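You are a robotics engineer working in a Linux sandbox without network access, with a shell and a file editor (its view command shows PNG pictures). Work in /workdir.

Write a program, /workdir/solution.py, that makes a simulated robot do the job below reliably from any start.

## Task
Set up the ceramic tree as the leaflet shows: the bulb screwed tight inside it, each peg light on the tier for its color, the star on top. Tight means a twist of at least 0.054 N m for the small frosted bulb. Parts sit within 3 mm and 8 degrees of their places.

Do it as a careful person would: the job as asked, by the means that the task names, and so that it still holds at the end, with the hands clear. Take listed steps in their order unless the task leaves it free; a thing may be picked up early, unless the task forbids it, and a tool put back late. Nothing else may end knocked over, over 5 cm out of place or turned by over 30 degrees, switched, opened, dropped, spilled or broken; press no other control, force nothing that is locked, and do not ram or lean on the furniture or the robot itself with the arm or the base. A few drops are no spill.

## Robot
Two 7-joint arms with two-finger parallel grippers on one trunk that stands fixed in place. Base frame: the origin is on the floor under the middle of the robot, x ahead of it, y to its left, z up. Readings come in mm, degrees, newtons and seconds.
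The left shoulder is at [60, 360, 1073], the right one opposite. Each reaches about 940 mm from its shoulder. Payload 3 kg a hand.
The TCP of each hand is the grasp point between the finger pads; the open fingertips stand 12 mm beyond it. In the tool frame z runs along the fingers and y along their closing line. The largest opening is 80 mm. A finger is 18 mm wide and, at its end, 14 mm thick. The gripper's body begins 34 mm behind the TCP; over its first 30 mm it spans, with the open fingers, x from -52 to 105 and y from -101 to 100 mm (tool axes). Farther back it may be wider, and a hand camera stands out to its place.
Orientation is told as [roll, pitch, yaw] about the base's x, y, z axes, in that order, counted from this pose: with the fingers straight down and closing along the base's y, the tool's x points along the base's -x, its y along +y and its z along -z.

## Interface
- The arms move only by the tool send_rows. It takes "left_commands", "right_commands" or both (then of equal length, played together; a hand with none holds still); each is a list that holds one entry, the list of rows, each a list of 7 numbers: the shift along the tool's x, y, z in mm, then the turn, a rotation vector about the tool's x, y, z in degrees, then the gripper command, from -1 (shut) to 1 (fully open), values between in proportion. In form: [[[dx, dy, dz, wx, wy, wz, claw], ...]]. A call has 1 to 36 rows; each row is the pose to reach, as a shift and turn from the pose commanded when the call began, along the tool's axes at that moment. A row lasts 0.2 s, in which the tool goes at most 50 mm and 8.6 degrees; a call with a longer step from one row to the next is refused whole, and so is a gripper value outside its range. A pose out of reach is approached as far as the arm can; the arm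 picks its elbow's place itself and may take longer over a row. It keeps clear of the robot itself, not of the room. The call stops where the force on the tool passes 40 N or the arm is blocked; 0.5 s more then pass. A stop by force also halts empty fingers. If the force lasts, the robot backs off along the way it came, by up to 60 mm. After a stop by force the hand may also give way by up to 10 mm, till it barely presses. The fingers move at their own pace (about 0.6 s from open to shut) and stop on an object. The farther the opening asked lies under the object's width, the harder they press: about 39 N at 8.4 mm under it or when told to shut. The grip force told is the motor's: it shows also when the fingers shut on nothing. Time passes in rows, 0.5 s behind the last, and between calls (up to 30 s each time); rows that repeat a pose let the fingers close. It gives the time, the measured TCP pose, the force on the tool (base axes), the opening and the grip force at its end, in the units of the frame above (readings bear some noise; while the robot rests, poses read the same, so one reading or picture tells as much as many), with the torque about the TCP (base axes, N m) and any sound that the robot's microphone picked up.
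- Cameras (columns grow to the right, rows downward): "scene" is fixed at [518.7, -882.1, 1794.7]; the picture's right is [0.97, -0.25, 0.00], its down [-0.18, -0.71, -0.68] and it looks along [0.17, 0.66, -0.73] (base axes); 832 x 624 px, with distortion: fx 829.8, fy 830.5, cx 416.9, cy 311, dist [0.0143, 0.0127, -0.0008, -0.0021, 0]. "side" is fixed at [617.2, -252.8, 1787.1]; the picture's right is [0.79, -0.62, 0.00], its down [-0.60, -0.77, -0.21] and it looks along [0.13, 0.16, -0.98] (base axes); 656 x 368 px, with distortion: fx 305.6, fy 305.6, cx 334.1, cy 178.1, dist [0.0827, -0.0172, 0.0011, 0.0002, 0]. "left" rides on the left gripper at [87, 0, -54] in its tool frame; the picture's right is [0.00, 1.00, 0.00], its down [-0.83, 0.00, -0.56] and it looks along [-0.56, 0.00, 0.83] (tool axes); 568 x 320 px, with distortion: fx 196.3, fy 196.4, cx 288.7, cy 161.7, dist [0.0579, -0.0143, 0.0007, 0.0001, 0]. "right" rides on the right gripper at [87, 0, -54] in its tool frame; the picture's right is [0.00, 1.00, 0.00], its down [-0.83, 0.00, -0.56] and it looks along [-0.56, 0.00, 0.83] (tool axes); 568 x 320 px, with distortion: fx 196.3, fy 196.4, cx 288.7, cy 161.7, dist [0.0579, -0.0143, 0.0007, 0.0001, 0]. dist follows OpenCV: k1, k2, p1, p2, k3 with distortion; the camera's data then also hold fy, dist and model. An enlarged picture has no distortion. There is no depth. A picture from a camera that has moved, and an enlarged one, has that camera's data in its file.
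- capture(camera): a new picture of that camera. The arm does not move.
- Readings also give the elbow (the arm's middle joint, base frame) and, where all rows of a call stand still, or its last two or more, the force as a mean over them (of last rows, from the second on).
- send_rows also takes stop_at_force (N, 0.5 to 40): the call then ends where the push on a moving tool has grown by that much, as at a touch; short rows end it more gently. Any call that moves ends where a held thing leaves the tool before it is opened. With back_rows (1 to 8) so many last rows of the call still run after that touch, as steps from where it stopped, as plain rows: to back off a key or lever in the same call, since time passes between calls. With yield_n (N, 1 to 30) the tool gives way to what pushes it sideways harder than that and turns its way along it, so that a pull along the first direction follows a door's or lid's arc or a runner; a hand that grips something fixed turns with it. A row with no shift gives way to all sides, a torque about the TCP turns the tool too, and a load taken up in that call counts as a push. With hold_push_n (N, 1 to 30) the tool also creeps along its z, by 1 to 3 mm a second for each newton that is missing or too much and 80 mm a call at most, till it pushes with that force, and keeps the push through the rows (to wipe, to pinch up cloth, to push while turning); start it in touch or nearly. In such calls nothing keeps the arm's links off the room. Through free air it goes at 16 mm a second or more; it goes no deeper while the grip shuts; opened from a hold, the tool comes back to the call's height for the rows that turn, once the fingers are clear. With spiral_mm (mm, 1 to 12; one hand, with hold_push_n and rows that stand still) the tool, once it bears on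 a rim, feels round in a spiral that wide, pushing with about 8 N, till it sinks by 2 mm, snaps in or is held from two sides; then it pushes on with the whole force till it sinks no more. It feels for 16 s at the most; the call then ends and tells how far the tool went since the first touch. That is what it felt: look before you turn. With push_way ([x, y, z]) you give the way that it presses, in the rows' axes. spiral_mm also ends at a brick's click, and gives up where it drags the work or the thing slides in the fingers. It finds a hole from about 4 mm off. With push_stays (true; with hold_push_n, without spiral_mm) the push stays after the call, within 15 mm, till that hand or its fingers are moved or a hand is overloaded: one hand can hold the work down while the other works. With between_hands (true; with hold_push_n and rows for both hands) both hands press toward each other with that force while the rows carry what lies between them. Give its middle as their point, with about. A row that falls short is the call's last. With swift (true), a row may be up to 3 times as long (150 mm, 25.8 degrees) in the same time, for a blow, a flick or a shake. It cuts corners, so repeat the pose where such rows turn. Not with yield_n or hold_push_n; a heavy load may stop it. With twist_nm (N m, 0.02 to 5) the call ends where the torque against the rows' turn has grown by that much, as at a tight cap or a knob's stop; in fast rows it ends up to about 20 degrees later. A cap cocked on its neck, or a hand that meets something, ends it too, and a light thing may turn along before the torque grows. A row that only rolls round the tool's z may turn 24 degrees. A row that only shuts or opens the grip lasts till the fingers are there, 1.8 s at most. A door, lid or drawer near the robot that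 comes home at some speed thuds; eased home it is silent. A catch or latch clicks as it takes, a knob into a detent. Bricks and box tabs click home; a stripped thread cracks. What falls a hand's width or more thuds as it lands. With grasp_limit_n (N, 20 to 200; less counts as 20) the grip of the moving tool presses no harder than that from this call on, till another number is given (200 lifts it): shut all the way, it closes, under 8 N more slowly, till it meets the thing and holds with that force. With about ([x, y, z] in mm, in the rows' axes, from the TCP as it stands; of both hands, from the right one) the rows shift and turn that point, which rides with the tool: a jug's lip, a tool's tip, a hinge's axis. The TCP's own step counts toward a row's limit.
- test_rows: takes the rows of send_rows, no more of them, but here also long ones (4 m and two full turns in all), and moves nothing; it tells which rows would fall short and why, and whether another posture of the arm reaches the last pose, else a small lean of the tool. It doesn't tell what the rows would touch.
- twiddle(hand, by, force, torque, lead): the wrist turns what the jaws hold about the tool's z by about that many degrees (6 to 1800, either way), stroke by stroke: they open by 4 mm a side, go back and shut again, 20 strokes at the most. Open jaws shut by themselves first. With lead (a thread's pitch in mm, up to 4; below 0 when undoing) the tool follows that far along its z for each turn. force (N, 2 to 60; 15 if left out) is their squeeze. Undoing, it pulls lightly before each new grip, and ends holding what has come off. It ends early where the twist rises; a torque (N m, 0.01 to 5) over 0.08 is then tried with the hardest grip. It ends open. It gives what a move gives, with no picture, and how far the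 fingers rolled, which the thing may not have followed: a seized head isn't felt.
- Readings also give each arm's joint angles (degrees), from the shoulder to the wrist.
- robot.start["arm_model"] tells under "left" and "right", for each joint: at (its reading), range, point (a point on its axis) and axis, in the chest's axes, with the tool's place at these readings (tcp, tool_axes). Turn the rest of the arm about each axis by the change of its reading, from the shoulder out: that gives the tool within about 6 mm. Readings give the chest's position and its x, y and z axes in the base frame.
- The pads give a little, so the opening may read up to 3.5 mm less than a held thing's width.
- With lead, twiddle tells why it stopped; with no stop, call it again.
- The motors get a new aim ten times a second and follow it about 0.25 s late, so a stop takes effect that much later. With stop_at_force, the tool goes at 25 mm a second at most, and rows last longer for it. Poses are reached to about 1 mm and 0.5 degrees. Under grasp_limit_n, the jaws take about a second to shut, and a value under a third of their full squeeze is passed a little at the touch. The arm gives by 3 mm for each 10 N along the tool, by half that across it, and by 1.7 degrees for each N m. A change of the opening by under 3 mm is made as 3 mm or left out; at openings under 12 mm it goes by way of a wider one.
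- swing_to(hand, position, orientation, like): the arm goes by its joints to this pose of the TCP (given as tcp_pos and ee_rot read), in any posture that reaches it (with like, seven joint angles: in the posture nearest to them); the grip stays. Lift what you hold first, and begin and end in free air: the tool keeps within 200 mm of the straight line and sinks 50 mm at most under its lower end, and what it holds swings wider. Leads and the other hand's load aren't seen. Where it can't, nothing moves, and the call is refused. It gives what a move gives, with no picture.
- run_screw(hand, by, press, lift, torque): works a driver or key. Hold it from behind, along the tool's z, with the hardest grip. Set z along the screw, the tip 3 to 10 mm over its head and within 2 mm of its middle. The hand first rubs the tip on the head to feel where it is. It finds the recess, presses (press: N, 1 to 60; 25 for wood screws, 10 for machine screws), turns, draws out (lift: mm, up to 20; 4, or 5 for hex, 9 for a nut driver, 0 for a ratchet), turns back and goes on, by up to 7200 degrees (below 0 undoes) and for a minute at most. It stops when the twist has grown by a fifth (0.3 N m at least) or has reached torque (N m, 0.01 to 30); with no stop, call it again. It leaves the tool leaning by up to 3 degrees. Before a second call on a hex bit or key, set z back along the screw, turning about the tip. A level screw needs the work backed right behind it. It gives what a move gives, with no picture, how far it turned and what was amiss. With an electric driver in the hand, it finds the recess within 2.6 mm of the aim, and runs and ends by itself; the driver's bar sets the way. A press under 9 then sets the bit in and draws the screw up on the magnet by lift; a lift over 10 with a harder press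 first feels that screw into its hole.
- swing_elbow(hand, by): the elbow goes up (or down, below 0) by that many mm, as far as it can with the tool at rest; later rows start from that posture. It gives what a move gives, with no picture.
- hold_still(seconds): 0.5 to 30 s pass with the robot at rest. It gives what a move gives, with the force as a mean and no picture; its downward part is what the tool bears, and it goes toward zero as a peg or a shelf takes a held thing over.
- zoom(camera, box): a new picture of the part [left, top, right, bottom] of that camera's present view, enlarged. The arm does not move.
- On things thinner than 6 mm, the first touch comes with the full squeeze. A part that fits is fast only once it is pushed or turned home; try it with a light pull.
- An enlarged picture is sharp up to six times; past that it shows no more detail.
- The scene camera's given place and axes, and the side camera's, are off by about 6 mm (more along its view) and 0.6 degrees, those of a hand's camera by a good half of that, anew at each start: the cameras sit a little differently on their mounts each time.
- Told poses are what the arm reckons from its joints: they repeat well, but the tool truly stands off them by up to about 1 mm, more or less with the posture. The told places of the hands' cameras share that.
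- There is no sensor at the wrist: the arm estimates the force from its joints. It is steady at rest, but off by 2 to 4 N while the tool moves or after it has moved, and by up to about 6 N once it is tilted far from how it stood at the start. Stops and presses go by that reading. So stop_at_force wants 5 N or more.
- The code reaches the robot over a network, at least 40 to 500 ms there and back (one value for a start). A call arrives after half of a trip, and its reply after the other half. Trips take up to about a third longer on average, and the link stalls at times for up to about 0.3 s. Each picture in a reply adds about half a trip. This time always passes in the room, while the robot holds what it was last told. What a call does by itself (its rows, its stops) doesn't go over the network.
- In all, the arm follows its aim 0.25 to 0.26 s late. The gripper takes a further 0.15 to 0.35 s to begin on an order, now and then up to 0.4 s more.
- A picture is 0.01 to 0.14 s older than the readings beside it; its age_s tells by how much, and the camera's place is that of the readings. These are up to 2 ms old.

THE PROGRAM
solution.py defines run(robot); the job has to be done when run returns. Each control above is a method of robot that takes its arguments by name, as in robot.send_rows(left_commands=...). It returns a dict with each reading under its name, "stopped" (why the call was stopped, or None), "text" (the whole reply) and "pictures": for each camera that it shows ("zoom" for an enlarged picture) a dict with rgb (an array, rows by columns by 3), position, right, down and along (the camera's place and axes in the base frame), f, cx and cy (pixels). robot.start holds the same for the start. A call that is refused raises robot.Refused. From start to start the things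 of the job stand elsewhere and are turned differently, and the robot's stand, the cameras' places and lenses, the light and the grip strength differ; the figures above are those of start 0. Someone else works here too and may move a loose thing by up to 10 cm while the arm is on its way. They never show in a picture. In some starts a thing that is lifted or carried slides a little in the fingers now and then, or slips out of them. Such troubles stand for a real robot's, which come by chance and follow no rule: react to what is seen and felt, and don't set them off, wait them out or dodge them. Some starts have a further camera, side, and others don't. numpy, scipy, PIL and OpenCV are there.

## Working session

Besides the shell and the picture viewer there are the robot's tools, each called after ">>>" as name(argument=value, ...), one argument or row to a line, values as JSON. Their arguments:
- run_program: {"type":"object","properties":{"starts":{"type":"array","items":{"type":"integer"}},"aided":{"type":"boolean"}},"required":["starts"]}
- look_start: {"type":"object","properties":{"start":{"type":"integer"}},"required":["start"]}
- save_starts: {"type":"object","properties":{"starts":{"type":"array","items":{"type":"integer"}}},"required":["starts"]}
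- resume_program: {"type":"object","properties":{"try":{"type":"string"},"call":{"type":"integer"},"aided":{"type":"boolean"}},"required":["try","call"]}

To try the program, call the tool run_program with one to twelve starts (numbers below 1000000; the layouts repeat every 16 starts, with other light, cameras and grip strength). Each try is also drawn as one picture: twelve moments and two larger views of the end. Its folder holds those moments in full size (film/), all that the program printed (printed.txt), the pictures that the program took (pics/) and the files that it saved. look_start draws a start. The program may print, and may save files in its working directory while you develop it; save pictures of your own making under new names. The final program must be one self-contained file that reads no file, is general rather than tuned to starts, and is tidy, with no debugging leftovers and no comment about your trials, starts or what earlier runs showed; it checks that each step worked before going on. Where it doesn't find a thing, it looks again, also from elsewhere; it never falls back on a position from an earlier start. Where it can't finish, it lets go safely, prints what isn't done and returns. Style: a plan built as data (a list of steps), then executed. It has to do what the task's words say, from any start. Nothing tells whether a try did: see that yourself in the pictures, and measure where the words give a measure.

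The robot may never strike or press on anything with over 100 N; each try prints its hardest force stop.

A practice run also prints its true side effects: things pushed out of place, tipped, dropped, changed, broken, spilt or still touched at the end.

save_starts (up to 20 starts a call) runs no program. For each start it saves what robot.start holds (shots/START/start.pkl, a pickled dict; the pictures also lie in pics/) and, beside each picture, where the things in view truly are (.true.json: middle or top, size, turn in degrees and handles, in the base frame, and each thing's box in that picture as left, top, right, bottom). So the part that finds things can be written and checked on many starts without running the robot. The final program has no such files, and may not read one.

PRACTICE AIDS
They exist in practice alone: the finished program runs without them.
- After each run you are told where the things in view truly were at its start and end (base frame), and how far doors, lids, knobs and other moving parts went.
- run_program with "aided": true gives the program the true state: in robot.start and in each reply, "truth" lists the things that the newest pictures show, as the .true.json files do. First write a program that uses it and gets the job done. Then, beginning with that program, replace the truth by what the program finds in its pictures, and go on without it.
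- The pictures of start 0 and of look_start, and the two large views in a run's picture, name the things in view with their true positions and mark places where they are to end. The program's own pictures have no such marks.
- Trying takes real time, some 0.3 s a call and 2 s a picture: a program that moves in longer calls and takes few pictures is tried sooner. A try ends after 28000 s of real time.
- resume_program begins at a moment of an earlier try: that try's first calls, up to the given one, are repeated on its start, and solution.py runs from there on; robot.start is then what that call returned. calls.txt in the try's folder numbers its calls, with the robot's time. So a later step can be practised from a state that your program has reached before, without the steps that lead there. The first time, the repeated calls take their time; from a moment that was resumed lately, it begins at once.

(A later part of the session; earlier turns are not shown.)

```bash
cd /workdir; cat src/c_search.py src/d_arms.py; 
```

```text
# ------------------------------------------------------------------------------------------------ searching

LOOKS_LIKE = {"yellow": ("yellow", "star", "bulb"), "brass": ("yellow", "star"), "white": ("stand", "tree"),
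              "red": ("red",), "blue": ("blue",)}


class Evidence:
    """What some pictures tell about new parts, given the parts that are known already."""

    def __init__(self, views, known):
        self.views = views
        self.stencils = [(part.kind, view, view.stencil(part.hulls(), 2)) for part in known for view in views]
        self.stencils += [("fingers", view, view.stencil(view.fingers(), 3)) for view in views]

    def covered(self, view, kinds=None):
        layers = [mask for kind, owner, mask in self.stencils if owner is view and (kinds is None or kind in kinds)]
        return np.max(layers, axis=0) if layers else np.zeros(view.size, np.uint8)

    def support(self, colour, balls):
        """How fully the balls lie in patches of the colour (0 to 1), and in how many pictures that could be told."""
        total, count = np.zeros(balls.shape[:-1]), np.zeros(balls.shape[:-1])
        for view in self.views:
            pixels = view.project(balls[..., :3])
            fill = view.sample(view.thickness(colour), pixels) / view.scale(balls[..., :3]) / balls[..., 3]
            telling = view.sample(self.covered(view, LOOKS_LIKE[colour]), pixels) == 0
            telling &= (view.sample(self.covered(view), pixels) == 0) | (fill > 0.3)
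            total += np.where(telling, np.minimum(fill, 1), 0)
            count += telling
        return total, count

    def score(self, shape, poses):
        """How well the shape at each of the poses is borne out (0 to 1)."""
        scores = []
        for colour, cores in shape.cores:
            centres = carry(poses, cores[:, :3])
            balls = np.concatenate([centres, np.broadcast_to(cores[:, 3:], centres.shape[:-1] + (1,))], axis=-1)
            total, count = (values.mean(-1) for values in self.support(colour, balls))
            scores.append(total / (np.maximum(count, min(2, len(self.views))) + 0.15))
        return np.min(scores, axis=0)

    def seeds(self, shape, heights):
        """Places where the thickest spot of such a shape may be."""
        colour, cores = shape.cores[0]
        radius, places = cores[:, 3].max(), []
        for view in self.views:
            thickness = view.thickness(colour)
            crest = (thickness > 0.93 * ndimage.maximum_filter(thickness, 5)) & (thickness > 1.5)
            rows, columns = np.nonzero(crest & (self.covered(view, LOOKS_LIKE[colour]) == 0))
            _, chosen = np.unique(rows // 3 * 10000 + columns // 3, return_index=True)
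            rows, columns = rows[chosen], columns[chosen]
            rays = view.rays(np.c_[columns, rows])
            points = view.eye + rays[:, None] * ((heights - view.eye[2]) / rays[:, 2:])[..., None]
            size = thickness[rows, columns][:, None] / view.scale(points) / radius
            places.append(points[(size > 0.55) & (size < 2.4) & (rays[:, 2:] < 0)])
        places = np.vstack(places)
        total, count = self.support(colour, balls_at(places, radius))
        merit = total / (np.maximum(count, min(2, len(self.views))) + 0.5)
        order = np.argsort(-merit)
        order = order[merit[order] > 0.4]
        _, chosen = np.unique(np.round(places[order] / 3), axis=0, return_index=True)
        return places[order[np.sort(chosen)]]


def attitudes(kind):
    """The ways a part may stand or lie, each with a small handicap if it is an unusual one."""
    spins = range(0, 180, 15) if kind == "star" else [0]
    options = [(frame(yaw=spin), 0.0) for spin in spins]
    for tilt, handicap in ((30, 0.1), (60, 0.1), (90, 0.03), (105, 0.05)):
        options += [(frame(pitch=tilt, yaw=way) @ frame(yaw=90), handicap) for way in range(0, 360, 15)]
    poses, handicaps = zip(*options)
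    return np.array(poses), np.array(handicaps)


def search(kind, count, views, known, table, floors):
    """Up to `count` small parts of this kind in the pictures that rest between two heights over the table."""
    shape, found = SHAPES[kind], []
    turns, handicaps = attitudes(kind)
    turns = turns @ frame(-shape.middle * UP)
    drops = lowest_point(turns, shape.balls) - table
    heights = np.arange(floors[0] - drops.max(), floors[1] - drops.min(), 1.5)
    while len(found) < count:
        evidence = Evidence(views, known + found)
        seeds = evidence.seeds(shape, heights)[:16000 // len(turns)]
        rests = seeds[:, 2:] + drops
        seed, turn = np.nonzero((rests > floors[0]) & (rests < floors[1]))
        if not len(seed):
            break
        poses = shifted(turns[turn], seeds[seed])
        scores = evidence.score(shape, poses) - handicaps[turn]
        if scores.max() < 0.5:
            break
        order = np.argsort(-scores)
        _, firsts = np.unique(tilt_of(poses[order]).round(), return_index=True)
        options = []
        for k in order[np.sort(firsts)]:
            if scores[k] > scores.max() - 0.2 and all(merit < scores[k] + 0.9 for merit, _ in options):
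                part = Part(kind, poses[k])
                part.pose, agreed = fit_resting(views, part, known + found, table, 4, 3.5)
                options.append((scores[k] + agreed, part))
        merit, part = max(options, key=lambda option: option[0])
        if merit < 1:
            break
        found.append(part)
    return found


def search_near(views, part, others, table):
    """A stand-in for the part where close views show it, if it has moved a little; None if they don't show it."""
    if part.kind in BIG_PARTS:
        edges, offsets = edges_of(part, views, others), lattice((18, 2), (18, 2), (0, 1))
        results = [best_shift(views, edges, part.pose @ frame(yaw=turn), offsets, 1.5) for turn in np.arange(-15, 15, 2.5)]
        return Part(part.kind, max(results, key=lambda result: result[0])[1])
    floor = part.lowest() - table
    known = [other for other in others if other is not part]
    return next(iter(search(part.kind, 1, views, known, table, (-3, floor + 30))), None)


def hole_darkness(views, tree):
    """How dark the places of the tree's holes are against the glaze round them."""
    total = 0.0
    for view, tier in itertools.product(views, TIERS[:3]):
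        mouths = carry(tree, tier.mouths())
        mouths = mouths[np.sum(unit(mouths - place_of(tree) - tier.hole_height * UP) * unit(view.eye - mouths), 1) > -0.1]
        light = view.rgb[..., 1]
        inside = view.sample(light, view.project(mouths[:, None] + ring(1, -1, 4))).mean(1)
        around = view.sample(light, view.project(mouths[:, None] + ring(5.3, 0, 10)))
        total += np.nansum(np.clip(1 - inside / (np.sort(around, axis=1)[:, 2] + 0.01), 0, 0.5))
    return total


def search_tree(views, foot_heights, known):
    """The tree, found by its green body and then by its rims; None if the pictures don't show it."""
    eyes = np.mean([view.eye for view in views], axis=0)
    spots = lattice((500, 10), (700, 10), (0, 1)) + [eyes[0] + 200, eyes[1], np.mean(foot_heights)]
    body = np.vstack([ring(45, 45, 6), ring(30, 90, 5), ring(15, 135, 4), [[0, 0, 175]]])
    seen = np.array([view.sample(cv2.blur(view.mask("green").astype(np.float32), (15, 15)),
                                 view.project(spots[:, None] + body)) for view in views])
    green = np.nansum(seen, axis=(0, 2)) / (np.isfinite(seen).sum((0, 2)) + len(body))
    if green.max() < 0.2:
        return None
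    spot = spots[green > 0.9 * green.max()].mean(0)
    views = [views[k] for k in np.argsort(-np.nansum(seen[:, np.argmax(green)], axis=1))[:3]]
    offsets = np.vstack([lattice((24, 3), (24, 3), (0, 1)) + (height - spot[2]) * UP for height in foot_heights])

    def edges(view, pose):
        for colour, points, normals in rim_edges(view, Part("tree", pose), np.zeros(view.size, np.uint8)):
            yield colour, points[::3], normals[::3]

    _, pose = max((best_shift(views, edges, frame(spot, yaw=yaw), offsets, 2.5) for yaw in range(0, 180, 5)),
                  key=lambda result: result[0])
    tree = Part("tree", pose)
    pose, agreed = fit_resting(views, tree, known, foot_heights[0], 4, 3.5)
    pose = max((pose, pose @ frame(yaw=180)), key=lambda option: hole_darkness(views, option))
    return Part("tree", pose) if agreed > 0.45 else None


def search_stand(views, foot_heights):
    """The stand, found by its ring of red dots; None if the pictures don't show it."""
    cell, size, border = 2.5, np.array([400, 560]), 24
    corner = np.r_[np.mean([view.eye for view in views], axis=0)[:2] + [200, 0] - cell * size / 2, 0]
    specks = [cv2.morphologyEx(view.contrast("red"), cv2.MORPH_TOPHAT, np.ones((9, 9), np.uint8)) for view in views]
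    specks = [cv2.GaussianBlur(cv2.dilate(np.clip(image / 0.2 - 0.4, 0, 1), None), (0, 0), 1) for image in specks]
    square = np.float32([[0, 0], [1, 0], [1, 1], [0, 1]]) * 60 + size / 2
    options = []
    for height in foot_heights:
        points = corner + np.c_[square * cell, np.full(4, height + STAND_DOTS[0, 2])]
        plan = sum(cv2.warpPerspective(image, cv2.getPerspectiveTransform(
            np.float32(view.project(points)), np.float32(square)), tuple(size)) for view, image in zip(views, specks))
        plan = np.sqrt(plan.T.clip(max=3))
        for yaw in np.arange(0, 30, 2.5):
            starts = np.round(carry(frame(yaw=yaw), STAND_DOTS)[:, :2] / cell).astype(int) + border
            score = sum(plan[x:x + size[0] - 2 * border, y:y + size[1] - 2 * border] for x, y in starts)
            best = np.add(np.unravel_index(np.argmax(score), score.shape), border)
            options.append((score.max() / len(STAND_DOTS), frame(corner + [*best * cell, height], yaw=yaw)))
    score, pose = max(options, key=lambda option: option[0])
    stand = Part("stand", pose)
    stand.pose, _ = fit_resting(views, stand, (), pose[2, 3], 3, 2.5)
    return stand if score > 1 else None


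class Board:
    """A flat wooden board with a raised block on it."""

    def __init__(self, pose, half, block_shift, block_half):
        self.pose, self.half = pose, half
        self.filling = np.vstack([slab(half, BOARD_LOW), slab(block_half, BOARD_HIGH) + [block_shift, 0, 0, 0]])

    def balls(self):
        return balls_at(carry(self.pose, self.filling[:, :3]), self.filling[:, 3])


def slab(half, top):
    """Balls that fill a slab."""
    def grid(inset, step):
        spans = [np.linspace(inset - side, side - inset, int(2 * side / step) + 2) for side in half]
        return np.array([(x, y, top - inset) for x in spans[0] for y in spans[1]])

    edge = grid(2, 3.0)
    return np.vstack([balls_at(edge[np.any(np.abs(edge[:, :2]) > half - 2.1, axis=1)], 2.6), balls_at(grid(8, 8.0), 8.5)])


class Ground:
    """The table top and the wooden boards on it, from what the pictures show between the parts."""
    CELL = 2.0

    def __init__(self, views, parts, height):
        self.height = height
        middles = np.array([part.middle for part in parts])
        self.far_end = middles[:, 0].max() + 85
        self.corner = middles[:, :2].min(0) - 220
        counts = ((middles[:, :2].max(0) + 220 - self.corner) / self.CELL).astype(int)
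        self.top = self.outline(self.share(views, parts, "table", counts, 0) > 0.6)
        self.boards = [self.board(pose, half, parts) for pose, half in self.rectangles(views, parts)]

    def share(self, views, parts, colour, counts, rise):
        """For each cell, the share of the pictures with a free view of it that show it in this colour."""
        cells = self.corner + self.CELL * np.stack(np.mgrid[:counts[0], :counts[1]], axis=-1)
        points, evidence = np.dstack([cells, np.full(counts, self.height + rise)]), Evidence(views, parts)
        votes = np.array([view.sample(np.where(evidence.covered(view), np.nan, view.mask(colour)), view.project(points))
                          for view in views])
        return np.nansum(votes, axis=0) / np.maximum(np.isfinite(votes).sum(0), 1)

    def outline(self, bare):
        """For each cell, how far it lies inside the table's edge."""
        labels, _ = ndimage.label(ndimage.binary_opening(bare, iterations=4))
        largest = labels == np.argmax(np.bincount(labels[labels > 0]))
        top = cv2.fillConvexPoly(np.zeros(bare.shape, np.uint8), cv2.convexHull(cv2.findNonZero(np.uint8(largest))), 1)
        return ndimage.distance_transform_edt(np.pad(top, 1))[1:-1, 1:-1] * self.CELL

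    def rectangles(self, views, parts):
        """Yields the pose and the half size of each large patch of wood on the table."""
        wood = self.share(views, parts, "wood", self.top.shape, BOARD_LOW) > 0.7
        labels, count = ndimage.label(ndimage.binary_opening(wood, iterations=2) & (self.top > 3))
        for label in range(1, count + 1):
            cells = self.corner + self.CELL * np.argwhere(labels == label)
            if len(cells) * self.CELL ** 2 > 12000:
                middle, size, turn = cv2.minAreaRect(cells.astype(np.float32))
                yield frame([*middle, 0], yaw=turn + 90 * (size[0] < size[1])), np.sort(size)[::-1] / 2 + 1

    @staticmethod
    def board(pose, half, parts):
        """The tree's board, with the star's block at one end, or else the pegs' board."""
        stars = [carry(inv(pose), part.middle) for part in parts if part.kind == "star"]
        if stars and np.all(np.abs(stars[0][:2]) < half):
            return Board(pose, half, np.sign(stars[0][0]) * (half[0] - 31), np.array([21, 83]))
        return Board(pose, half, 0, half - 13)

    def follow_boards(self, views, parts):
        """Notes where the boards are now, as far as the pictures show them whole."""
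        for (pose, half), board in itertools.product(self.rectangles(views, parts), self.boards):
            if np.abs(half - board.half).max() < 5 and norm(place_of(pose) - place_of(board.pose)) < 130:
                turn = wrapped(yaw_of(pose) - yaw_of(board.pose), 180)
                board.pose = frame(place_of(pose), yaw=yaw_of(board.pose) + turn)

    def balls(self):
        return np.vstack([np.zeros((1, 4))] + [board.balls() for board in self.boards]) + [0, 0, self.height, 0]

    def inside(self, points):
        """How far the points lie inside the table's edge."""
        cells = (np.atleast_2d(points)[:, :2] - self.corner) / self.CELL
        return ndimage.map_coordinates(self.top, cells.T, order=1)


# ------------------------------------------------------------------------------------------------ arms

UPPER_ARM, FOREARM, WRIST_OFFSET, HAND_LENGTH = 326.6, 392.7, 88.0, 207.0
# Parts of a hand's picture as (left, top, right, bottom), in focal lengths from its centre.
WIDE_WINDOW = (-0.793, -0.651, 0.796, 0.246)    # shows the table but not the fingers
FINGER_WINDOW = (-0.482, 0.175, 0.485, 0.72)


class Trouble(Exception):
    """Something did not go as planned."""


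def camera_of(picture):
    camera = frame(picture["position"])
    camera[:3, :3] = Rotation.from_matrix(np.transpose([picture[way] for way in ("right", "down", "along")])).as_matrix()
    return camera


class Hand:
    """One arm with its gripper and camera."""

    def __init__(self, robot, name):
        self.robot, self.name, self.side = robot, name, 1 if name == "left" else -1
        self.shoulder = np.add(robot.start["chest position"], robot.start["arm_model"][name]["point"][1])
        self.home = tool_frame(self.shoulder + [430, 90 * self.side, 30])
        self.note(robot.start)
        self.aim = self.tool    # the pose that the arm holds to, which is what rows count from
        self.lens = robot.start["pictures"][name]
        self.mount = inv(self.tool) @ camera_of(self.lens)
        self.gain = self.home_joints = None
        self.opening = min(self.width, 80.0)
        self.grip = Grip(np.eye(4), 0, air=50)
        self.load = self.grasp = self.source = None
        self.way_out, self.mishaps = [], []

    def note(self, reply):
        self.reply = reply
        self.tool = tool_frame(self.reading("tcp_pos"), self.reading("ee_rot"))
        self.width = float(self.reading("width"))

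    def reading(self, name):
        return np.array(self.reply[f"{self.name}_{name}"], float)

    def call(self, control, **arguments):
        try:
            reply = getattr(self.robot, control)(**arguments)
        except self.robot.Refused as refusal:
            raise Trouble(f"{control} was refused: {refusal}") from refusal
        if "clock" in reply:
            self.note(reply)
        return reply

    def wrist(self, tools, swing=0.0):
        """Roughly where the wrist joint is for these tool poses, and its axis; the arm may swing it round the tool."""
        along = axis_of(tools)
        flange = place_of(tools) - HAND_LENGTH * along
        axis = unit(np.cross(flange - self.shoulder, along))
        axis = axis * np.cos(np.radians(swing)) + np.cross(along, axis) * np.sin(np.radians(swing))
        return flange - WRIST_OFFSET * np.cross(along, axis), axis

    def joints(self, tools):
        """Roughly where the wrist and the elbow are for these tool poses."""
        wrist = self.wrist(tools)[0] - self.shoulder
        span, line = norm(wrist, axis=-1, keepdims=True), unit(wrist)
        run = (UPPER_ARM ** 2 - FOREARM ** 2 + span ** 2) / (2 * span)
        elbow = line * run + unit(UP - line * line[..., 2:]) * np.sqrt(np.maximum(UPPER_ARM ** 2 - run ** 2, 0))
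        return self.shoulder + wrist, self.shoulder + elbow

    def middle_yaw(self, tools):
        """The yaw at which the last joint is in the middle of its range."""
        return bearing(place_of(tools) - self.shoulder) - 45 * self.side

    def roll(self, tools):
        return wrapped(bearing(-tools[..., :3, 0]) - self.middle_yaw(tools))

    def strain(self, tools):
        """How awkward these poses are for the arm: near 0 at ease, infinite out of reach."""
        wrist, elbow = self.joints(tools)
        span, roll = norm(wrist - self.shoulder, axis=-1), np.abs(self.roll(tools))
        forward = np.sum(axis_of(tools) * unit((wrist - self.shoulder) * [1, 1, 0]), axis=-1)
        bend = elevation(wrist - elbow) + np.degrees(np.arctan2(-axis_of(tools)[..., 2], forward)) - 12
        cost = np.interp(span, [680, 704, 716], [0, 0.6, 2]) + (roll / 150) ** 4 + np.maximum(5 - bend, 0) / 50
        return np.where((span < 716) & (roll < 152) & (bend > -24), cost, np.inf)

    @contextmanager
    def minding(self, tool):
        """Remembers this tool pose if there is trouble."""
        try:
            yield
        except Trouble:
            self.mishaps.append(tool)
            raise

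    def wariness(self, tools):
        """A cost for poses like those at which something went wrong before."""
        gaps = [apart(tools, mishap) for mishap in self.mishaps]
        return sum(1.2 * np.exp(-(shift / 25) ** 2 - (turn / 20) ** 2) for shift, turn in gaps)

    def path(self, stops, step, turn):
        """Poses on eased straight legs from the first stop through the others, at most `step` and `turn` apart."""
        stops = np.array(stops)
        values = np.c_[place_of(stops), orientation_of(stops)[:, :2], self.middle_yaw(stops) + self.roll(stops)]
        legs = []
        for start, end in zip(values, values[1:]):
            count = int(1.5 * max(norm(end[:3] - start[:3]) / step, norm(end[3:] - start[3:]) / turn)) + 1
            share = np.arange(1, count + 1)[:, None] / count
            legs.append(start + (end - start) * share ** 2 * (3 - 2 * share))
        values = np.vstack(legs)
        poses = shifted(np.tile(np.eye(4), (len(values), 1, 1)), values[:, :3])
        poses[:, :3, :3] = Rotation.from_euler("xyz", values[:, 3:], degrees=True).as_matrix()
        return poses @ FINGERS_DOWN

    def rows(self, poses):
        relative = inv(self.aim) @ np.array(poses)
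        turns = Rotation.from_matrix(relative[:, :3, :3]).as_rotvec(degrees=True)
        for before, turn in zip(turns, turns[1:]):
            if norm(turn - before) > 180:
                turn -= 360 * unit(turn)
        return np.c_[place_of(relative), turns, np.full(len(turns), self.opening / 40 - 1)]

    def act(self, control, **arguments):
        """Runs a control after which the arm holds to where it has come."""
        reply = self.call(control, **arguments)
        self.aim = self.tool
        return reply

    def send(self, poses, **options):
        """Sends poses as rows, and tells why the arm stopped if it did."""
        short = max(apart(self.tool, poses[-1])) < 25
        stopped = self.act("send_rows", **{f"{self.name}_commands": [self.rows(poses).tolist()]}, **options)["stopped"]
        if not (stopped or "hold_push_n" in options):
            if short or self.force() > 7:
                self.aim = poses[-1]
            elif self.miss(poses[-1]) < 2.5:
                self.aim = blend(poses[-1], self.tool, 0.25)
        return stopped

    def can_follow(self, stops):
        poses = self.path([self.tool, *stops], 60, 25)
        rows = self.rows(poses)[np.unique(np.linspace(0, len(poses) - 1, 36).round().astype(int))]
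        with suppress(Trouble):
            reply = self.call("test_rows", **{f"{self.name}_commands": [rows.tolist()]})
            return f"{self.name} hand would fall short" not in reply
        return True

    def force(self):
        return norm(self.reading("contact_force"))

    def miss(self, tool):
        return norm(place_of(self.tool) - place_of(tool))

    def at_home(self):
        return max(apart(self.tool, self.home)) < 13

    def move(self, *stops, speed=40.0, exact=False):
        """Goes through the stops at up to `speed` mm a row; if `exact`, it makes up for what it missed the last by."""
        poses = [*self.path([self.tool, *stops], speed, 8.0), stops[-1], stops[-1]]
        while poses:
            count = np.sum(np.cumsum(norm(self.rows(poses[:36])[:, 3:6], axis=1) > 170) == 0)
            stopped = self.send(poses[:count])
            if self.load and (self.width < 3 or "left the tool" in (stopped or "")):
                kind, self.load = self.load.kind, None
                raise Trouble(f"the {kind} part slipped out of the fingers")
            if stopped or self.miss(poses[count - 1]) > 12 or self.force() > 22:
                raise Trouble(f"the {self.name} arm was held up")
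            poses = poses[count:]
        if exact and self.miss(stops[-1]) > 1.1:
            self.aim = self.tool
            self.send([stops[-1]] * 2)

    def feel_to(self, tool):
        """Goes slowly to a pose, or till the tool touches something."""
        self.send(self.path([self.tool, tool], max(3, self.miss(tool) / 20), 8.0), stop_at_force=7)

    def set_fingers(self, opening, **options):
        self.opening = opening
        self.send([self.aim] * 4, **options)

    def ease_posture(self):
        """At home: brings the joints back to how they first stood there."""
        joints = self.reading("joint angles")
        if self.home_joints is None:
            self.home_joints = joints
        elif np.abs(joints - self.home_joints).max() > 15:
            self.act("swing_to", hand=self.name, position=place_of(self.home).tolist(), orientation=[0, 0, 0],
                     like=self.home_joints.tolist())

    def zoom(self, window):
        box = np.multiply(window, self.lens["f"]) + [self.lens["cx"], self.lens["cy"]] * 2
        picture = self.call("zoom", camera=self.name, box=box.round().astype(int).tolist())["pictures"]["zoom"]
        if self.gain is None:
            self.gain = 1 / table_colour(picture["rgb"].astype(np.float32))
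        load = Part(self.load.kind, self.tool @ self.grasp).hulls() if self.load else []
        return View(picture, self.tool @ self.mount, self.tool, self.gain, self.width, load)

    def look(self, points, margin):
        """An enlarged picture that shows these points and `margin` mm round them."""
        local = carry(inv(self.tool @ self.mount), points)
        depth = np.maximum(local[:, 2:], 30)
        low, high = ((local[:, :2] - margin) / depth).min(0), ((local[:, :2] + margin) / depth).max(0)
        corner, size = np.divide([(-self.lens["cx"], -self.lens["cy"]), self.lens["rgb"].shape[1::-1]], self.lens["f"])
        half = size * np.clip(np.max((high - low) / size), 1 / 6, 1) / 2
        middle = np.clip((low + high) / 2, corner + half, corner + size - half)
        return self.zoom([*(middle - half), *(middle + half)])

    def calibrate(self):
        """Finds how the camera truly sits on the gripper, and tells whether that worked."""
        if self.gain is None:
            self.zoom(WIDE_WINDOW)
        mount, agreed = true_mount(self.zoom(FINGER_WINDOW))
        if agreed > 0.6:
            self.mount = mount
        return agreed > 0.6
```

```bash
cd /workdir; cat src/e_plan.py; 
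```

```text
# ------------------------------------------------------------------------------------------------ grips

@dataclass(eq=False)
class Grip:
    """A way to hold a part: `tool` is the tool's pose in the part's frame."""
    tool: np.ndarray
    width: float
    handicap: float = 0.0
    direct: bool = True     # whether the part can go to its seat in this grip
    skew: float = 0.0       # by how much the closing fingers turn a lying part
    air: float = 12.0

    @property
    def opening(self):
        return self.width + self.air + 0.4 * abs(self.skew)

    @property
    def levels(self):
        """Whether a part that lay aslant is set down level from this grip."""
        return not self.direct and abs(self.tool[2, 1]) < 0.5

    @property
    def approach(self):
        return swivelled(self.tool, self.skew)


def hold(lean, height, ahead=0.0, spin=0.0, flipped=False):
    """The fingers lean toward the part's axis, which passes `ahead` of the TCP; the camera is low unless flipped."""
    return frame(yaw=spin) @ tool_frame((-ahead, 0, height), (0, -lean, 0)) @ frame(yaw=180 * flipped)


def swivelled(tool, turn):
    """A hold on a lying part, turned about the vertical."""
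    pivot = tool[2, 3] * UP
    return frame(pivot, roll=turn) @ shifted(tool, -pivot)


def hold_lying(lean, height, radius, flipped=False):
    """A hold in which the fingertips stay just over what the part lies on."""
    tip = 9.5 * np.sin(np.radians(lean)) + 6.5 * abs(np.cos(np.radians(lean))) + 2.5
    return hold(lean, height, tip + 1 - 0.87 * radius, flipped=flipped)


def standing_grips(width, height, ahead):
    """Grips on a standing round part; those that open less far, or that can only park it, come second."""
    holds = [(hold(lean, height, ahead), handicap, True) for lean, handicap in ((26, 0), (31, 0.2), (20, 0.3))]
    holds += [(hold(lean, height, min(lean, 5), flipped=True), 0.6 + lean / 100, False) for lean in (0, 25, 35, 41, 46)]
    holds.append((hold(47, height - 4.5, 10, flipped=True), 1.9, False))
    return [Grip(tool, width, handicap + extra, direct, air=air)
            for tool, handicap, direct in holds for air, extra in ((12, 0), (7, 0.45))]


def lying_grips(radius, length, necks, leans):
    """Grips across a lying round part at its (height, width) necks, of which the first is the best, and end to end."""
    grips = [Grip(hold_lying(lean, necks[0][0], radius), necks[0][1], 0.6 + max(lean - 50, 0) / 12) for lean in leans]
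    for lean, flipped in itertools.product((40, 50, 70, 90, 110, 130, 140), (False, True)):
        handicap = 1 + abs(lean - 90) / 100
        grips += [Grip(hold_lying(lean, height, radius, flipped), width, handicap + 0.7 * rank + abs(skew) / 15, False, skew, 10)
                  for rank, (height, width) in enumerate(necks) for skew in range(-60, 61, 15)]
        endwise = swivelled(hold_lying(lean, length / 2, radius, flipped), 90)
        grips += [Grip(shifted(endwise, (0, aside, 0)), length, handicap + 0.9 + abs(aside) / 5, False)
                  for aside in ((-5.5, 0, 5.5) if 60 < lean < 120 else (0,))]
    return grips


def flat_star_grips():
    """Grips on the tips of the two level arms of a star that lies on either face."""
    return [Grip(frame(yaw=spin) @ hold_lying(lean, 43.7, 4.3, flipped), 40, 1 + abs(lean - 50) / 100, lean < 61 and not flipped)
            for spin in (90, -90) for lean in (40, 45, 53, 60, 90, 120, 140) for flipped in (False, True)]


@dataclass
class Handling:
    standing: list  # grips
    lying: list
    force: float
    lift: float     # how far it is raised before it is carried
    heights: tuple  # how far above its seat it is aimed, is checked for having gone in, and is let go
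    speed: float
    round: bool = True
    sight: tuple = (25, STEM)   # the radius and the height of a ring round its seat that must be in the picture

    def grips(self, upright, direct):
        grips = self.standing if upright else self.standing + self.lying
        return sorted((grip for grip in grips if grip.direct or not direct), key=lambda grip: grip.handicap)


PEG_HANDLING = Handling(standing_grips(11.6, 26.7, 7), lying_grips(5.9, 39, [(21, 11.6), (13, 11.6), (29, 11.6)], (45, 53, 60)),
                        20, 46, (14.5, 6, 1.4), 30)
HANDLING = {
    **{colour: PEG_HANDLING for colour in PEG_COLOURS},
    "bulb": Handling(standing_grips(22, 33, 5), lying_grips(11, 53, [(31, 22), (7, 11.4)], (40, 45, 53)),
                     20, 46, (11, 1.5, 0.3), 30, sight=(50, -20)),
    "star": Handling([Grip(hold(lean, 39, 0, spin, flipped), 8, lean / 80 + 0.2 * flipped, air=16)
                      for lean in (0, 15, 25) for spin in (0, 180) for flipped in (False, True)],
                     flat_star_grips(), 20, 40, (15, 5.5, 1.5), 25, False),
    "stand": Handling([Grip(hold(lean, height, flipped=flipped), 22, lean / 100 + 0.1 * flipped + (lean > 40))
                       for lean, height in ((0, 48), (15, 49.5), (22, 50), (30, 50.2), (38, 50.2), (46, 50.2))
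                       for flipped in (False, True)], [], 200, 12, (12, 0, 0), 18),
    "tree": Handling([Grip(hold(0, 197, spin=spin), 18, air=18) for spin in range(0, 360, 30)], [],
                     200, 12, (63, 4, 0), 16, False),
}
SCREW_GRIP = Grip(hold(0, 35), 22, air=14)


def levelling(part):
    """The turn about its middle that brings a round part level if it lies aslant, with its x axis pointing down."""
    slant, middle = 90 - tilt_of(part.pose), part.shape.middle * UP
    return frame(middle, pitch=slant if HANDLING[part.kind].round and abs(slant) < 21 else 0) @ frame(-middle)


def equal_poses(part, levelled):
    """The poses that look like the part's; in the first, a round part's x axis points down."""
    if not HANDLING[part.kind].round:
        return part.pose[None]
    return part.pose @ frame(yaw=bearing(-part.pose[2])) @ (levelling(part) if levelled else np.eye(4)) @ SPINS


# ------------------------------------------------------------------------------------------------ free space

ROOMY = 12.0    # a gap that needs no care


def gripper_boxes(grip):
    """(corner, corner, rounding) of boxes that hold the gripper, with some air, while its fingers move."""
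    inner, outer = grip.width / 2, grip.opening / 2
    boxes = [((-9, inner, -6), (9, outer + 15, 12), 2.5), ((-11, inner + 9, -34), (11, outer + 27, -6), 2.0)]
    boxes += [(np.multiply(low, (1, -1, 1)), np.multiply(high, (1, -1, 1)), edge) for low, high, edge in boxes]
    return boxes + [((-23, -104, -62), (23, 104, -31), 8.0), ((-33, -105, -118), (33, 105, -56), 10.0),
                    ((-56, -16, -94), (-25, 16, -48), 3.0)]


WRIST_BALLS = np.array([(95, 0, -69, 27), (45, 0, -90, 14), (65, 0, -82, 14), (0, 0, -150, 60), (0, 0, -210, 70)], float)


class Space:
    """The room that is left between some parts, the ground and the far end of the work place."""

    def __init__(self, ground, parts):
        self.ground, boards = ground, ground.balls()
        self.balls = np.vstack([boards, *(part.balls() + [0, 0, 0, self.berth(part)] for part in parts)])
        self.index, self.first_part = cKDTree(self.balls[:, :3]), len(boards)

    def berth(self, part):
        """A peg that stands free topples at a touch, and is given more room."""
        return 1.5 * (part.kind in PEG_COLOURS and part.upright and part.lowest() < self.ground.height + 5)

    def room(self, points):
        """The level distance from the points to the nearest thing."""
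        return np.min(cdist(points[:, :2], self.balls[:, :2]) - self.balls[:, 3], axis=1)

    def gaps(self, tools, centres, radii, half=np.zeros(3)):
        """For each tool pose, the narrowest gap round its rounded boxes, which lie along the tool's axes.

        To come close to the table or a board does no harm, so gaps to these count up to 2 mm more.
        """
        count, flat = centres.shape[1], centres.reshape(-1, 3)
        pairs = cKDTree(flat).sparse_distance_matrix(self.index, norm(half) + radii.max() + 9 + ROOMY,
                                                     output_type="ndarray")
        owner, balls = pairs["i"] // count, self.balls[pairs["j"]]
        local = np.einsum("nk,nkj->nj", balls[:, :3] - flat[pairs["i"]], tools[owner, :3, :3])
        near = norm(np.maximum(np.abs(local) - half, 0), axis=1) - radii[pairs["i"] % count] - balls[:, 3]
        extent = (np.abs(tools[:, :3, :3]) @ half)[:, None] + radii[:, None]
        height = centres[..., 2] - extent[..., 2] - self.ground.height
        behind = self.ground.far_end + 0.45 * height - centres[..., 0] - extent[..., 0]
        gaps = np.minimum(height + 2 * height.clip(0, 1), behind).min(1).clip(max=ROOMY)
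        np.minimum.at(gaps, owner, near + 2 * near.clip(0, 1) * (pairs["j"] < self.first_part))
        return gaps

    def ball_gaps(self, tools, balls):
        return self.gaps(tools, carry(tools, balls[:, :3]), balls[:, 3])

    def arm_gaps(self, hand, grip, tools):
        wrist, elbow = hand.joints(tools)
        forearm = wrist[:, None] + unit(elbow - wrist)[:, None] * np.array([0, 70, 140, 210])[:, None]
        bulges = np.stack([wrist + 82 * axis for wrist, axis in (hand.wrist(tools, swing) for swing in (-35, 0, 35))], axis=1)
        gaps = [self.gaps(tools, forearm, np.full(4, 75.0)), self.gaps(tools, bulges[:, 1:2], np.full(1, 50.0)),
                self.gaps(tools, bulges[:, ::2], np.full(2, 58.0)).clip(1), self.ball_gaps(tools, WRIST_BALLS)]
        for low, high, edge in gripper_boxes(grip):
            gaps.append(self.gaps(tools, carry(tools, [np.add(low, high) / 2]), np.array([edge]),
                                  np.abs(np.subtract(high, low)) / 2 - edge))
        return np.min(gaps, axis=0)

    def cost(self, hand, grip, tools, stops, load=None):
        """What it costs to pass the stops (back, rise, out) at each of these tool poses; `load` is held at the last."""
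        paths = np.stack([backed(tools, *stop) for stop in stops], axis=1)
        cost = hand.strain(paths).max(1) + hand.wariness(tools)
        cost[(np.abs(tools[:, 2, 1]) > 0.14) | (tools[:, 2, 2] > -0.45)] = np.inf
        live = np.isfinite(cost)
        if live.any():
            gaps = self.arm_gaps(hand, grip, paths[live].reshape(-1, 4, 4)).reshape(-1, len(stops)).min(1)
            if load is not None:
                gaps = np.minimum(gaps, self.ball_gaps(paths[live, -1], load) + 2)
            cost[live] += np.where(gaps > 0.3, (1 - gaps / ROOMY) ** 2 + 2 * np.exp(-gaps.clip(0) / 1.2), np.inf)
        return cost

    def route(self, hand, grip, start, end, load=None):
        """The stops of a short and low way between two tool poses that keeps clear of things; None if there is none."""
        low = min(start[2, 3], end[2, 3])
        for rise, pull in sorted(itertools.product((0, 20, 45, 80, 130, 190, 260, 330), (0, 60, 130, 200)),
                                 key=lambda option: option[0] + 1.5 * option[1]):
            vias = [shifted(tool, max(low + rise - tool[2, 3], 0) * UP
                            + pull * unit((hand.shoulder - place_of(tool)) * [1, 1, 0])) for tool in (start, end)]
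            tools = np.vstack([start[None], hand.path([start, *vias, end], 12, 6)])
            wrong = ~np.isfinite(hand.strain(tools))
            if wrong[np.argmin(wrong):-1].any():
                continue
            gaps = self.arm_gaps(hand, grip, tools)
            if load is not None:
                gaps = np.minimum(gaps, self.ball_gaps(tools, load))
            need = [min(gaps[k], 4) - 1 + 0.15 * norm(place_of(tools) - place_of(tools[k]), axis=1) for k in (0, -1)]
            if np.all(gaps >= np.min(need, axis=0).clip(max=9)):
                return [via for via, tool in zip(vias, (start, end)) if norm(via - tool) > 1] + [end]
        return None
```

```bash
cd /workdir; cat src/f_scene.py; 
```

```text
# ------------------------------------------------------------------------------------------------ planning

COUNTS = {"star": 1, "bulb": 1, **{tier.colour: tier.holes for tier in TIERS[:3]}}
LOOKS = (80.0, 25.0)        # how far back from its grip a part is looked at
LEAD_IN = [(0, 0, 32), (5, 26, 32), (10, 52, 32)]     # the way back from over a seat to where it is first looked at
RETREAT = 55.0
VANTAGE_LEANS = [(0, False), (20, False), (35, False), (25, True), (45, True)]
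TIGHT = 3.5                 # the cost from which on a move leaves little room


@dataclass(eq=False)
class Move:
    """A planned transfer; `spin` turns the part's frame as the grip needs it, and `goal` is for that frame."""
    hand: Hand
    part: Part
    grip: Grip
    spin: np.ndarray
    goal: np.ndarray
    base: Part
    cost: float

    @property
    def take(self):
        return self.part.pose @ self.spin @ self.grip.approach

    @property
    def give(self):
        return self.goal @ self.grip.tool

    @property
    def hover(self):
        return hover_over(self.part, self.base)


def hover_over(part, base):
    if base and part.base is base:
        return 5.0
    return HANDLING[part.kind].heights[0] if base else 12.0


class Scene:
    """What is known about the things on the table, and which moves that allows."""

    def __init__(self, hands):
        self.hands, self.parts, self.ground = hands, [], None

    def one(self, kind):
        for part in self.parts:
            if part.kind == kind:
                return part
        raise Trouble(f"no {kind} is in sight")

    def loose(self, *kinds):
        return [part for part in self.parts if part.kind in kinds and part.base is None]

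    def riders(self, part):
        return [rider for other in self.parts if other.base is part for rider in (other, *self.riders(other))]

    def set_pose(self, part, pose):
        for rider in self.riders(part):
            rider.pose = pose @ inv(part.pose) @ rider.pose
        part.pose = pose

    def level(self, height):
        """Sets the table's height, and lets the parts that are about there rest on it, on a board or in its holes."""
        self.ground.height = height
        for part in self.parts:
            standing = (0, BOARD_HIGH - STEM) if part.kind in PEG_COLOURS else (0,)
            for rise in standing if part.upright else (0, BOARD_LOW, BOARD_HIGH):
                if part.base is None and abs(height + rise - part.lowest()) < 4.4:
                    self.set_pose(part, shifted(part.pose, (height + rise - part.lowest()) * UP))

    @contextmanager
    def supposing(self, poses=(), without=()):
        """For a while, some parts are elsewhere and others are gone."""
        before = [(part, part.pose) for part in self.parts]
        for part, pose in poses:
            self.set_pose(part, pose)
        self.parts = [part for part in self.parts if part not in without]
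        try:
            yield
        finally:
            self.parts = [part for part, _ in before]
            for part, pose in before:
                part.pose = pose

    def space(self, carried=None):
        """The space among the parts; for a carried part, without it, what it bears and what it turns in."""
        gone = [carried, *self.riders(carried)] if carried else []
        if carried and carried.kind == "tree" and carried.base:
            gone += [carried.base, *self.riders(carried.base)]
        return Space(self.ground, [part for part in self.parts if part not in gone])

    def seats(self, kind, tight=True):
        """The part that takes one of this kind, and the poses in it that are still free.

        A peg's pose tells from which side the hand comes: from straight outside, or if `tight` also from farther round.
        """
        if kind == "bulb":
            return self.one("stand"), self.one("stand").pose @ frame(BULB_LOOSE * UP) @ SPINS
        if kind == "tree":
            return self.one("stand"), self.one("stand").pose @ frame(TREE_SEAT * UP) @ SPINS[::2]
        tree, tier = self.one("tree"), next(tier for tier in TIERS if tier.colour == kind)
        taken = [place_of(inv(tree.pose) @ part.pose) for part in self.riders(tree)]
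        feet = [foot for foot in tier.mouths() - STEM * UP if all(norm(foot - other) > 15 for other in taken)]
        if kind == "star":
            return tree, tree.pose @ frame(feet[0]) @ SPINS[::12]
        asides = range(-45, 46, 15) if tight else (-14, -7, 0, 7, 14)
        return tree, tree.pose @ np.array([frame(foot, yaw=bearing(-foot) + aside) for foot in feet for aside in asides])

    def seat_near(self, part):
        """The free seat that a loose part may be in, to judge by where it is; None if there is none."""
        _, seats = self.seats(part.kind)
        gaps = norm(carry(seats, [part.shape.middle * UP])[:, 0] - part.middle, axis=1)
        return seats[np.argmin(gaps + apart(seats, part.pose)[1] / 1000)] if gaps.min() < 16 else None

    def footing(self, base):
        """The frame that a place to set a part down keeps to: the base's, or else the table's."""
        return base.pose if base else frame(self.ground.height * UP)

    @staticmethod
    def pick_costs(space, hand, grip, kind, poses):
        lift = HANDLING[kind].lift
        stops = [(back, 0) for back in (80, 55, 30, 15, 0)] + [(0, lift / 2), (0, lift)]
        return space.cost(hand, grip, poses @ grip.approach, stops, load_balls(kind, inv(grip.tool)))

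    @staticmethod
    def place_costs(space, hand, grip, kind, goals, hover):
        stops = [(RETREAT, 0), (RETREAT / 2, 0), (0, 0), (0, hover / 2), (0, hover)]
        if kind not in BIG_PARTS:
            stops += [np.add(stop, (0, hover, 0)) for stop in LEAD_IN]
        return space.cost(hand, grip, goals @ grip.tool, stops, load_balls(kind, inv(grip.tool)))

    def holds(self, part, direct=True):
        """Yields, the better grips first, each (hand, grip, poses, costs) with which the part can be picked up."""
        space = self.space(part)
        for grip in HANDLING[part.kind].grips(part.upright, direct):
            poses = equal_poses(part, levelled=not grip.direct)
            for hand in self.hands:
                costs = self.pick_costs(space, hand, grip, part.kind, poses)
                if np.isfinite(costs).any():
                    yield hand, grip, poses[np.isfinite(costs)], costs[np.isfinite(costs)]

    def ready(self, part):
        """Whether the part can be picked up so that it can go straight to its seat."""
        return any(costs.min() < 2 for _, _, _, costs in self.holds(part))

    def moves(self, part, goals, base=None):
        """The ways to bring a part to one of the goals, the best first."""
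        space, found = self.space(part), []
        for hand, grip, poses, picks in self.holds(part, direct=base is not None):
            if found and grip.handicap > min(move.cost for move in found):
                break
            aims = goals @ levelling(part) if grip.levels else goals
            places = self.place_costs(space, hand, grip, part.kind, aims, hover_over(part, base))
            turns = hand.roll(poses @ grip.approach)[:, None] - hand.roll(aims @ grip.tool)
            costs = grip.handicap + picks[:, None] + places + np.abs(turns) / 500
            for pick, place in zip(*np.unravel_index(np.argsort(costs, axis=None)[:3], costs.shape)):
                if np.isfinite(costs[pick, place]):
                    found.append(Move(hand, part, grip, inv(part.pose) @ poses[pick], aims[place], base, costs[pick, place]))
        return sorted(found, key=lambda move: move.cost)

    def vantages(self, part):
        """Up to two (hand, tool pose) from which a small part is in plain sight, from different sides."""
        space, options = self.space(part), []
        for hand, (lean, flipped) in itertools.product(self.hands, VANTAGE_LEANS):
            tools = backed(frame(part.middle) @ SPINS[::2] @ hold(lean, 0, flipped=flipped), LOOKS[0])
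            sight = balls_at(np.linspace(place_of(hand.mount), LOOKS[0] * UP, 14, endpoint=False), 2)
            ways = unit(part.middle - place_of(tools @ hand.mount))
            costs = space.cost(hand, hand.grip, tools, [(0, 0)], sight) + np.abs(elevation(ways) + 40) / 50
            options += [option for option in zip(costs, ways, itertools.repeat(hand), tools) if np.isfinite(option[0])]
        if not options:
            return []
        _, way, hand, tool = min(options, key=lambda option: option[0])
        second = min(options, key=lambda option: option[0] + 3 * abs(option[1] @ way - 0.4) + 0.6 * (option[2] is not hand))
        return [(hand, tool), second[2:]]

    def seat_moves(self, part, tight=True):
        base, seats = self.seats(part.kind, tight)
        return [move for move in self.moves(part, seats, base) if tight or move.cost < TIGHT]

    def way(self, move):
        """All stops of a move from where its hand is now; None if things are in the way."""
        hand, grip, part = move.hand, move.grip, move.part
        take, give = move.take, move.give
        lifted, aimed = backed(take, rise=lift_of(move)), first_aim(give, part.kind, move.hover)
        there = self.space().route(hand, grip, hand.tool, backed(take, LOOKS[0]))
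        over = there and self.space(part).route(hand, grip, lifted, aimed, load_balls(part.kind, inv(grip.tool)))
        return over and [*there, take, lifted, *over, give, backed(give, RETREAT)]

    def best_turn(self, parts, tight):
        """A pose of the tree on its stand that lets one of these parts be set in, with many more seats in reach."""
        tree, kind = self.one("tree"), parts[0].kind
        usable = {(hand, grip) for part in parts for hand, grip, _, _ in itertools.islice(self.holds(part), 4)}

        def merit(pose):
            with self.supposing([(tree, pose)]):
                space, (_, seats) = self.space(), self.seats(kind, tight)
                costs = np.min([self.place_costs(space, hand, grip, kind, seats, HANDLING[kind].heights[0])
                                for hand, grip in usable], axis=0)
                _, holes = np.unique(place_of(seats).round(), axis=0, return_inverse=True)
            return sum(max(0.0, 1 - costs[holes == hole].min() / 5) for hole in set(holes))

        poses = frame(place_of(tree.pose), yaw=yaw_of(tree.base.pose)) @ SPINS[::2]
        turns = np.abs(wrapped(yaw_of(poses) - yaw_of(tree.pose)))
        merits = np.array([merit(pose) if usable and turn > 15 else 0 for pose, turn in zip(poses, turns)])
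        for k in [k for k in np.argsort(turns / 2000 - merits) if merits[k] > 0][:4]:
            with self.supposing([(tree, poses[k])]):
                if any(self.way(move) for part in parts for move in self.seat_moves(part, tight)[:3]):
                    return poses[k]
        return None

    def finished(self, site):
        """Supposes the stand at the site with the tree on it, unless they are there already."""
        stand, tree = self.one("stand"), self.one("tree")
        there = tree.base and norm(place_of(tree.pose) - place_of(stand.pose)) < TREE_SEAT + 10
        return self.supposing([] if there else [(stand, frame(site)), (tree, frame(site + TREE_SEAT * UP))])

    def at_turn_of(self, part, site):
        """Supposes the stand and the tree where they will be when this small part's turn comes."""
        return self.supposing([(self.one("stand"), frame(site))]) if part.kind == "bulb" else self.finished(site)

    def stranded(self, site):
        """The small parts that could not be picked up any more when their turn comes, whichever others go first."""
        left, gone = [part for part in self.loose(*COUNTS) if part.kind != "star" or not part.upright], []
        while True:
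            before = len(gone)
            for part in left:
                with self.at_turn_of(part, site), self.supposing(without=gone):
                    gone += [part] if self.ready(part) else []
            left = [part for part in left if part not in gone]
            if len(gone) == before:
                return left

    def screw_moves(self):
        """The ways to take the bulb from above with room to turn it, the best first."""
        bulb, found = self.one("bulb"), []
        space, poses = self.space(bulb), frame(place_of(bulb.pose)) @ SPINS
        for hand in self.hands:
            costs = space.cost(hand, SCREW_GRIP, poses @ SCREW_GRIP.tool, [(80, 0), (40, 0), (0, 0), (-8, 0)])
            costs = np.max([np.roll(costs, step) for step in range(-1, 11)], axis=0)
            found += [Move(hand, bulb, SCREW_GRIP, inv(bulb.pose) @ pose, pose, None, cost)
                      for pose, cost in zip(poses, costs) if np.isfinite(cost)]
        return sorted(found, key=lambda move: move.cost)

    def suits(self, site):
        """Whether the whole job can be done with the stand at this site, once the small parts are out of the way."""
        stand, tree, bulb, star = (self.one(kind) for kind in ("stand", "tree", "bulb", "star"))
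        with self.supposing(without=self.loose(*PEG_COLOURS)):
            with self.supposing([(stand, frame(site)), (bulb, frame(site + BULB_LOOSE * UP))]):
                if not (self.screw_moves() and self.moves(tree, self.seats("tree")[1], stand)):
                    return False
                with self.finished(site):
                    if not self.ready(star):
                        return False
            with self.supposing(without=[bulb]):
                return norm(site - place_of(stand.pose)) < 10 or bool(self.moves(stand, frame(site) @ SPINS))

    def spots(self, step):
        """Places all over the table, with their level distances from the shoulders."""
        spots = lattice((220, step), (480, step), (0, 1)) + [self.hands[0].shoulder[0] + 620, 0, self.ground.height]
        return spots, cdist(spots[:, :2], [hand.shoulder[:2] for hand in self.hands])

    def choose_site(self):
        """A place for the stand that both arms can work at, with as few small parts to clear away as can be."""
        stand, small = self.one("stand"), self.loose("bulb", *PEG_COLOURS)
        spots, reach = self.spots(10)
        spots[np.argmin(norm(spots - place_of(stand.pose), axis=1))] = place_of(stand.pose)
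        good = (reach.min(1) < 765) & (reach.max(1) < 860) & (self.ground.inside(spots) > 80)
        spots, reach = spots[good], reach[good]
        with self.supposing(without=[stand, *self.riders(stand), *small]):
            room = self.space().room(spots)
        offsets = np.array([part.middle for part in small]).reshape(-1, 1, 3)[..., :2] - spots[:, :2]
        gaps = norm(offsets, axis=2)
        cost = np.sum((gaps < 108) + 0.6 * ((gaps < 200) & (offsets[..., 0] > 20)), axis=0)
        cost += np.maximum(reach - 720, 0).sum(1) / 100 + np.maximum(90 - room, 0) / 20
        cost += norm(spots - place_of(stand.pose), axis=1) > 1
        for k in [k for k in np.argsort(cost) if room[k] > 71][:60]:
            if self.suits(spots[k]):
                return spots[k]
        raise Trouble("there is no room for the stand")

    def resting_places(self, hand):
        """Tool poses at which the held part rests as it did before: at free spots if it is small, and where it was."""
        tool, pose, _ = hand.source
        before, space = Part(hand.load.kind, pose), self.space(hand.load)
        spots, reach = self.spots(20)
        spots = spots[(space.room(spots) > 50) & (self.ground.inside(spots) > 60) & (reach.min(1) < 760)]
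        if before.kind in BIG_PARTS or not len(spots):
            return [tool]
        rest = shifted(tool, -np.r_[before.middle[:2], before.lowest()])
        nearest = spots[np.argsort(norm(spots - place_of(hand.tool), axis=1))[:30]]
        tools = np.vstack([frame(spot) @ SPINS[::2] @ rest for spot in nearest])
        costs = space.cost(hand, hand.grip, tools, [(0, 2), (0, 40), (35, 2)]) + apart(tools, hand.tool)[1] / 90
        return [*(tools[k] for k in np.argsort(costs)[:3] if np.isfinite(costs[k])), tool]

    def parking_moves(self, part, site, avoid=()):
        """The ways to set a small part down, as it stands or lies, where it will be ready for the tree."""
        able = {hand for hand, _, _, _ in self.holds(part, direct=False)}
        if not able:
            return []
        spots, reach = self.spots(20)
        reach = reach[:, [hand in able for hand in self.hands]]
        good = (reach.min(1) < 790) & (self.ground.inside(spots) > (35 if part.upright else 60)) & (norm(spots - site, axis=1) > 125)
        spots, reach = spots[good], reach[good]
        room = self.space(part).room(spots)
        cost = norm(spots - part.middle, axis=1) / 200 + np.maximum(60 - room, 0) / 15 + np.maximum(reach.min(1) - 720, 0) / 50
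        for place in (part.middle, *part.past, *avoid):
            cost += np.maximum(110 - norm(spots - place, axis=1), 0) / 20
        face = 0 if HANDLING[part.kind].round else np.copysign(90, part.pose[2, 1])
        rest = np.eye(4) if part.upright else frame(pitch=90) @ frame(-part.shape.middle * UP, yaw=face)
        rest = shifted(rest, -lowest_point(rest, part.shape.balls) * UP)
        order = [k for k in np.argsort(cost) if room[k] > 32]
        for k in order[:15] + order[15:190:5]:
            goals = frame(spots[k]) @ SPINS @ rest
            with self.at_turn_of(part, site):
                space = self.space(part)
                later = np.min([self.pick_costs(space, hand, grip, part.kind, goals) for hand in self.hands
                                for grip in HANDLING[part.kind].grips(part.upright, True)], axis=0)
            later = np.max([np.roll(later, turn) for turn in (-1, 0, 1)], axis=0)
            moves = self.moves(part, goals[later < 1.6]) if later.min() < 1.6 else []
            if moves:
                return moves
        return []

    def unmounting_moves(self, parts, site, origin):
        """The ways to set the tree aside, where it first stood or on the bare table, so that a part can be parked."""
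        tree = self.one("tree")
        spots, reach = self.spots(20)
        spots = spots[(self.space(tree).room(spots) > 95) & (self.ground.inside(spots) > 60) & (reach.min(1) < 760)]
        spots = spots[norm(spots - site, axis=1) > 200]
        for spot in [origin, *spots[np.argsort(-cdist(spots, [parts[0].middle])[:, 0])[::8][:4]]]:
            with self.supposing([(tree, frame(spot))]):
                clear = all(norm((part.middle - spot)[:2]) > 75 for part in self.loose(*COUNTS))
                helps = clear and any(self.parking_moves(part, site) for part in parts)
            moves = self.moves(tree, frame(spot) @ SPINS[::2]) if helps else []
            if moves:
                return moves
        return []


def load_balls(kind, grasp):
    """The balls of a held part in the tool's frame."""
    return Part(kind, grasp).balls()


def lift_of(move):
    if move.part.base:
        return move.hover if move.base else HANDLING[move.part.kind].heights[0]
    return HANDLING[move.part.kind].lift


def first_aim(give, kind, hover):
    """Where the carrying ends: over the goal for the big parts, with a view of it for the small ones."""
    over = backed(give, rise=hover)
    return over if kind in BIG_PARTS else backed(over, *LEAD_IN[-1])
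```

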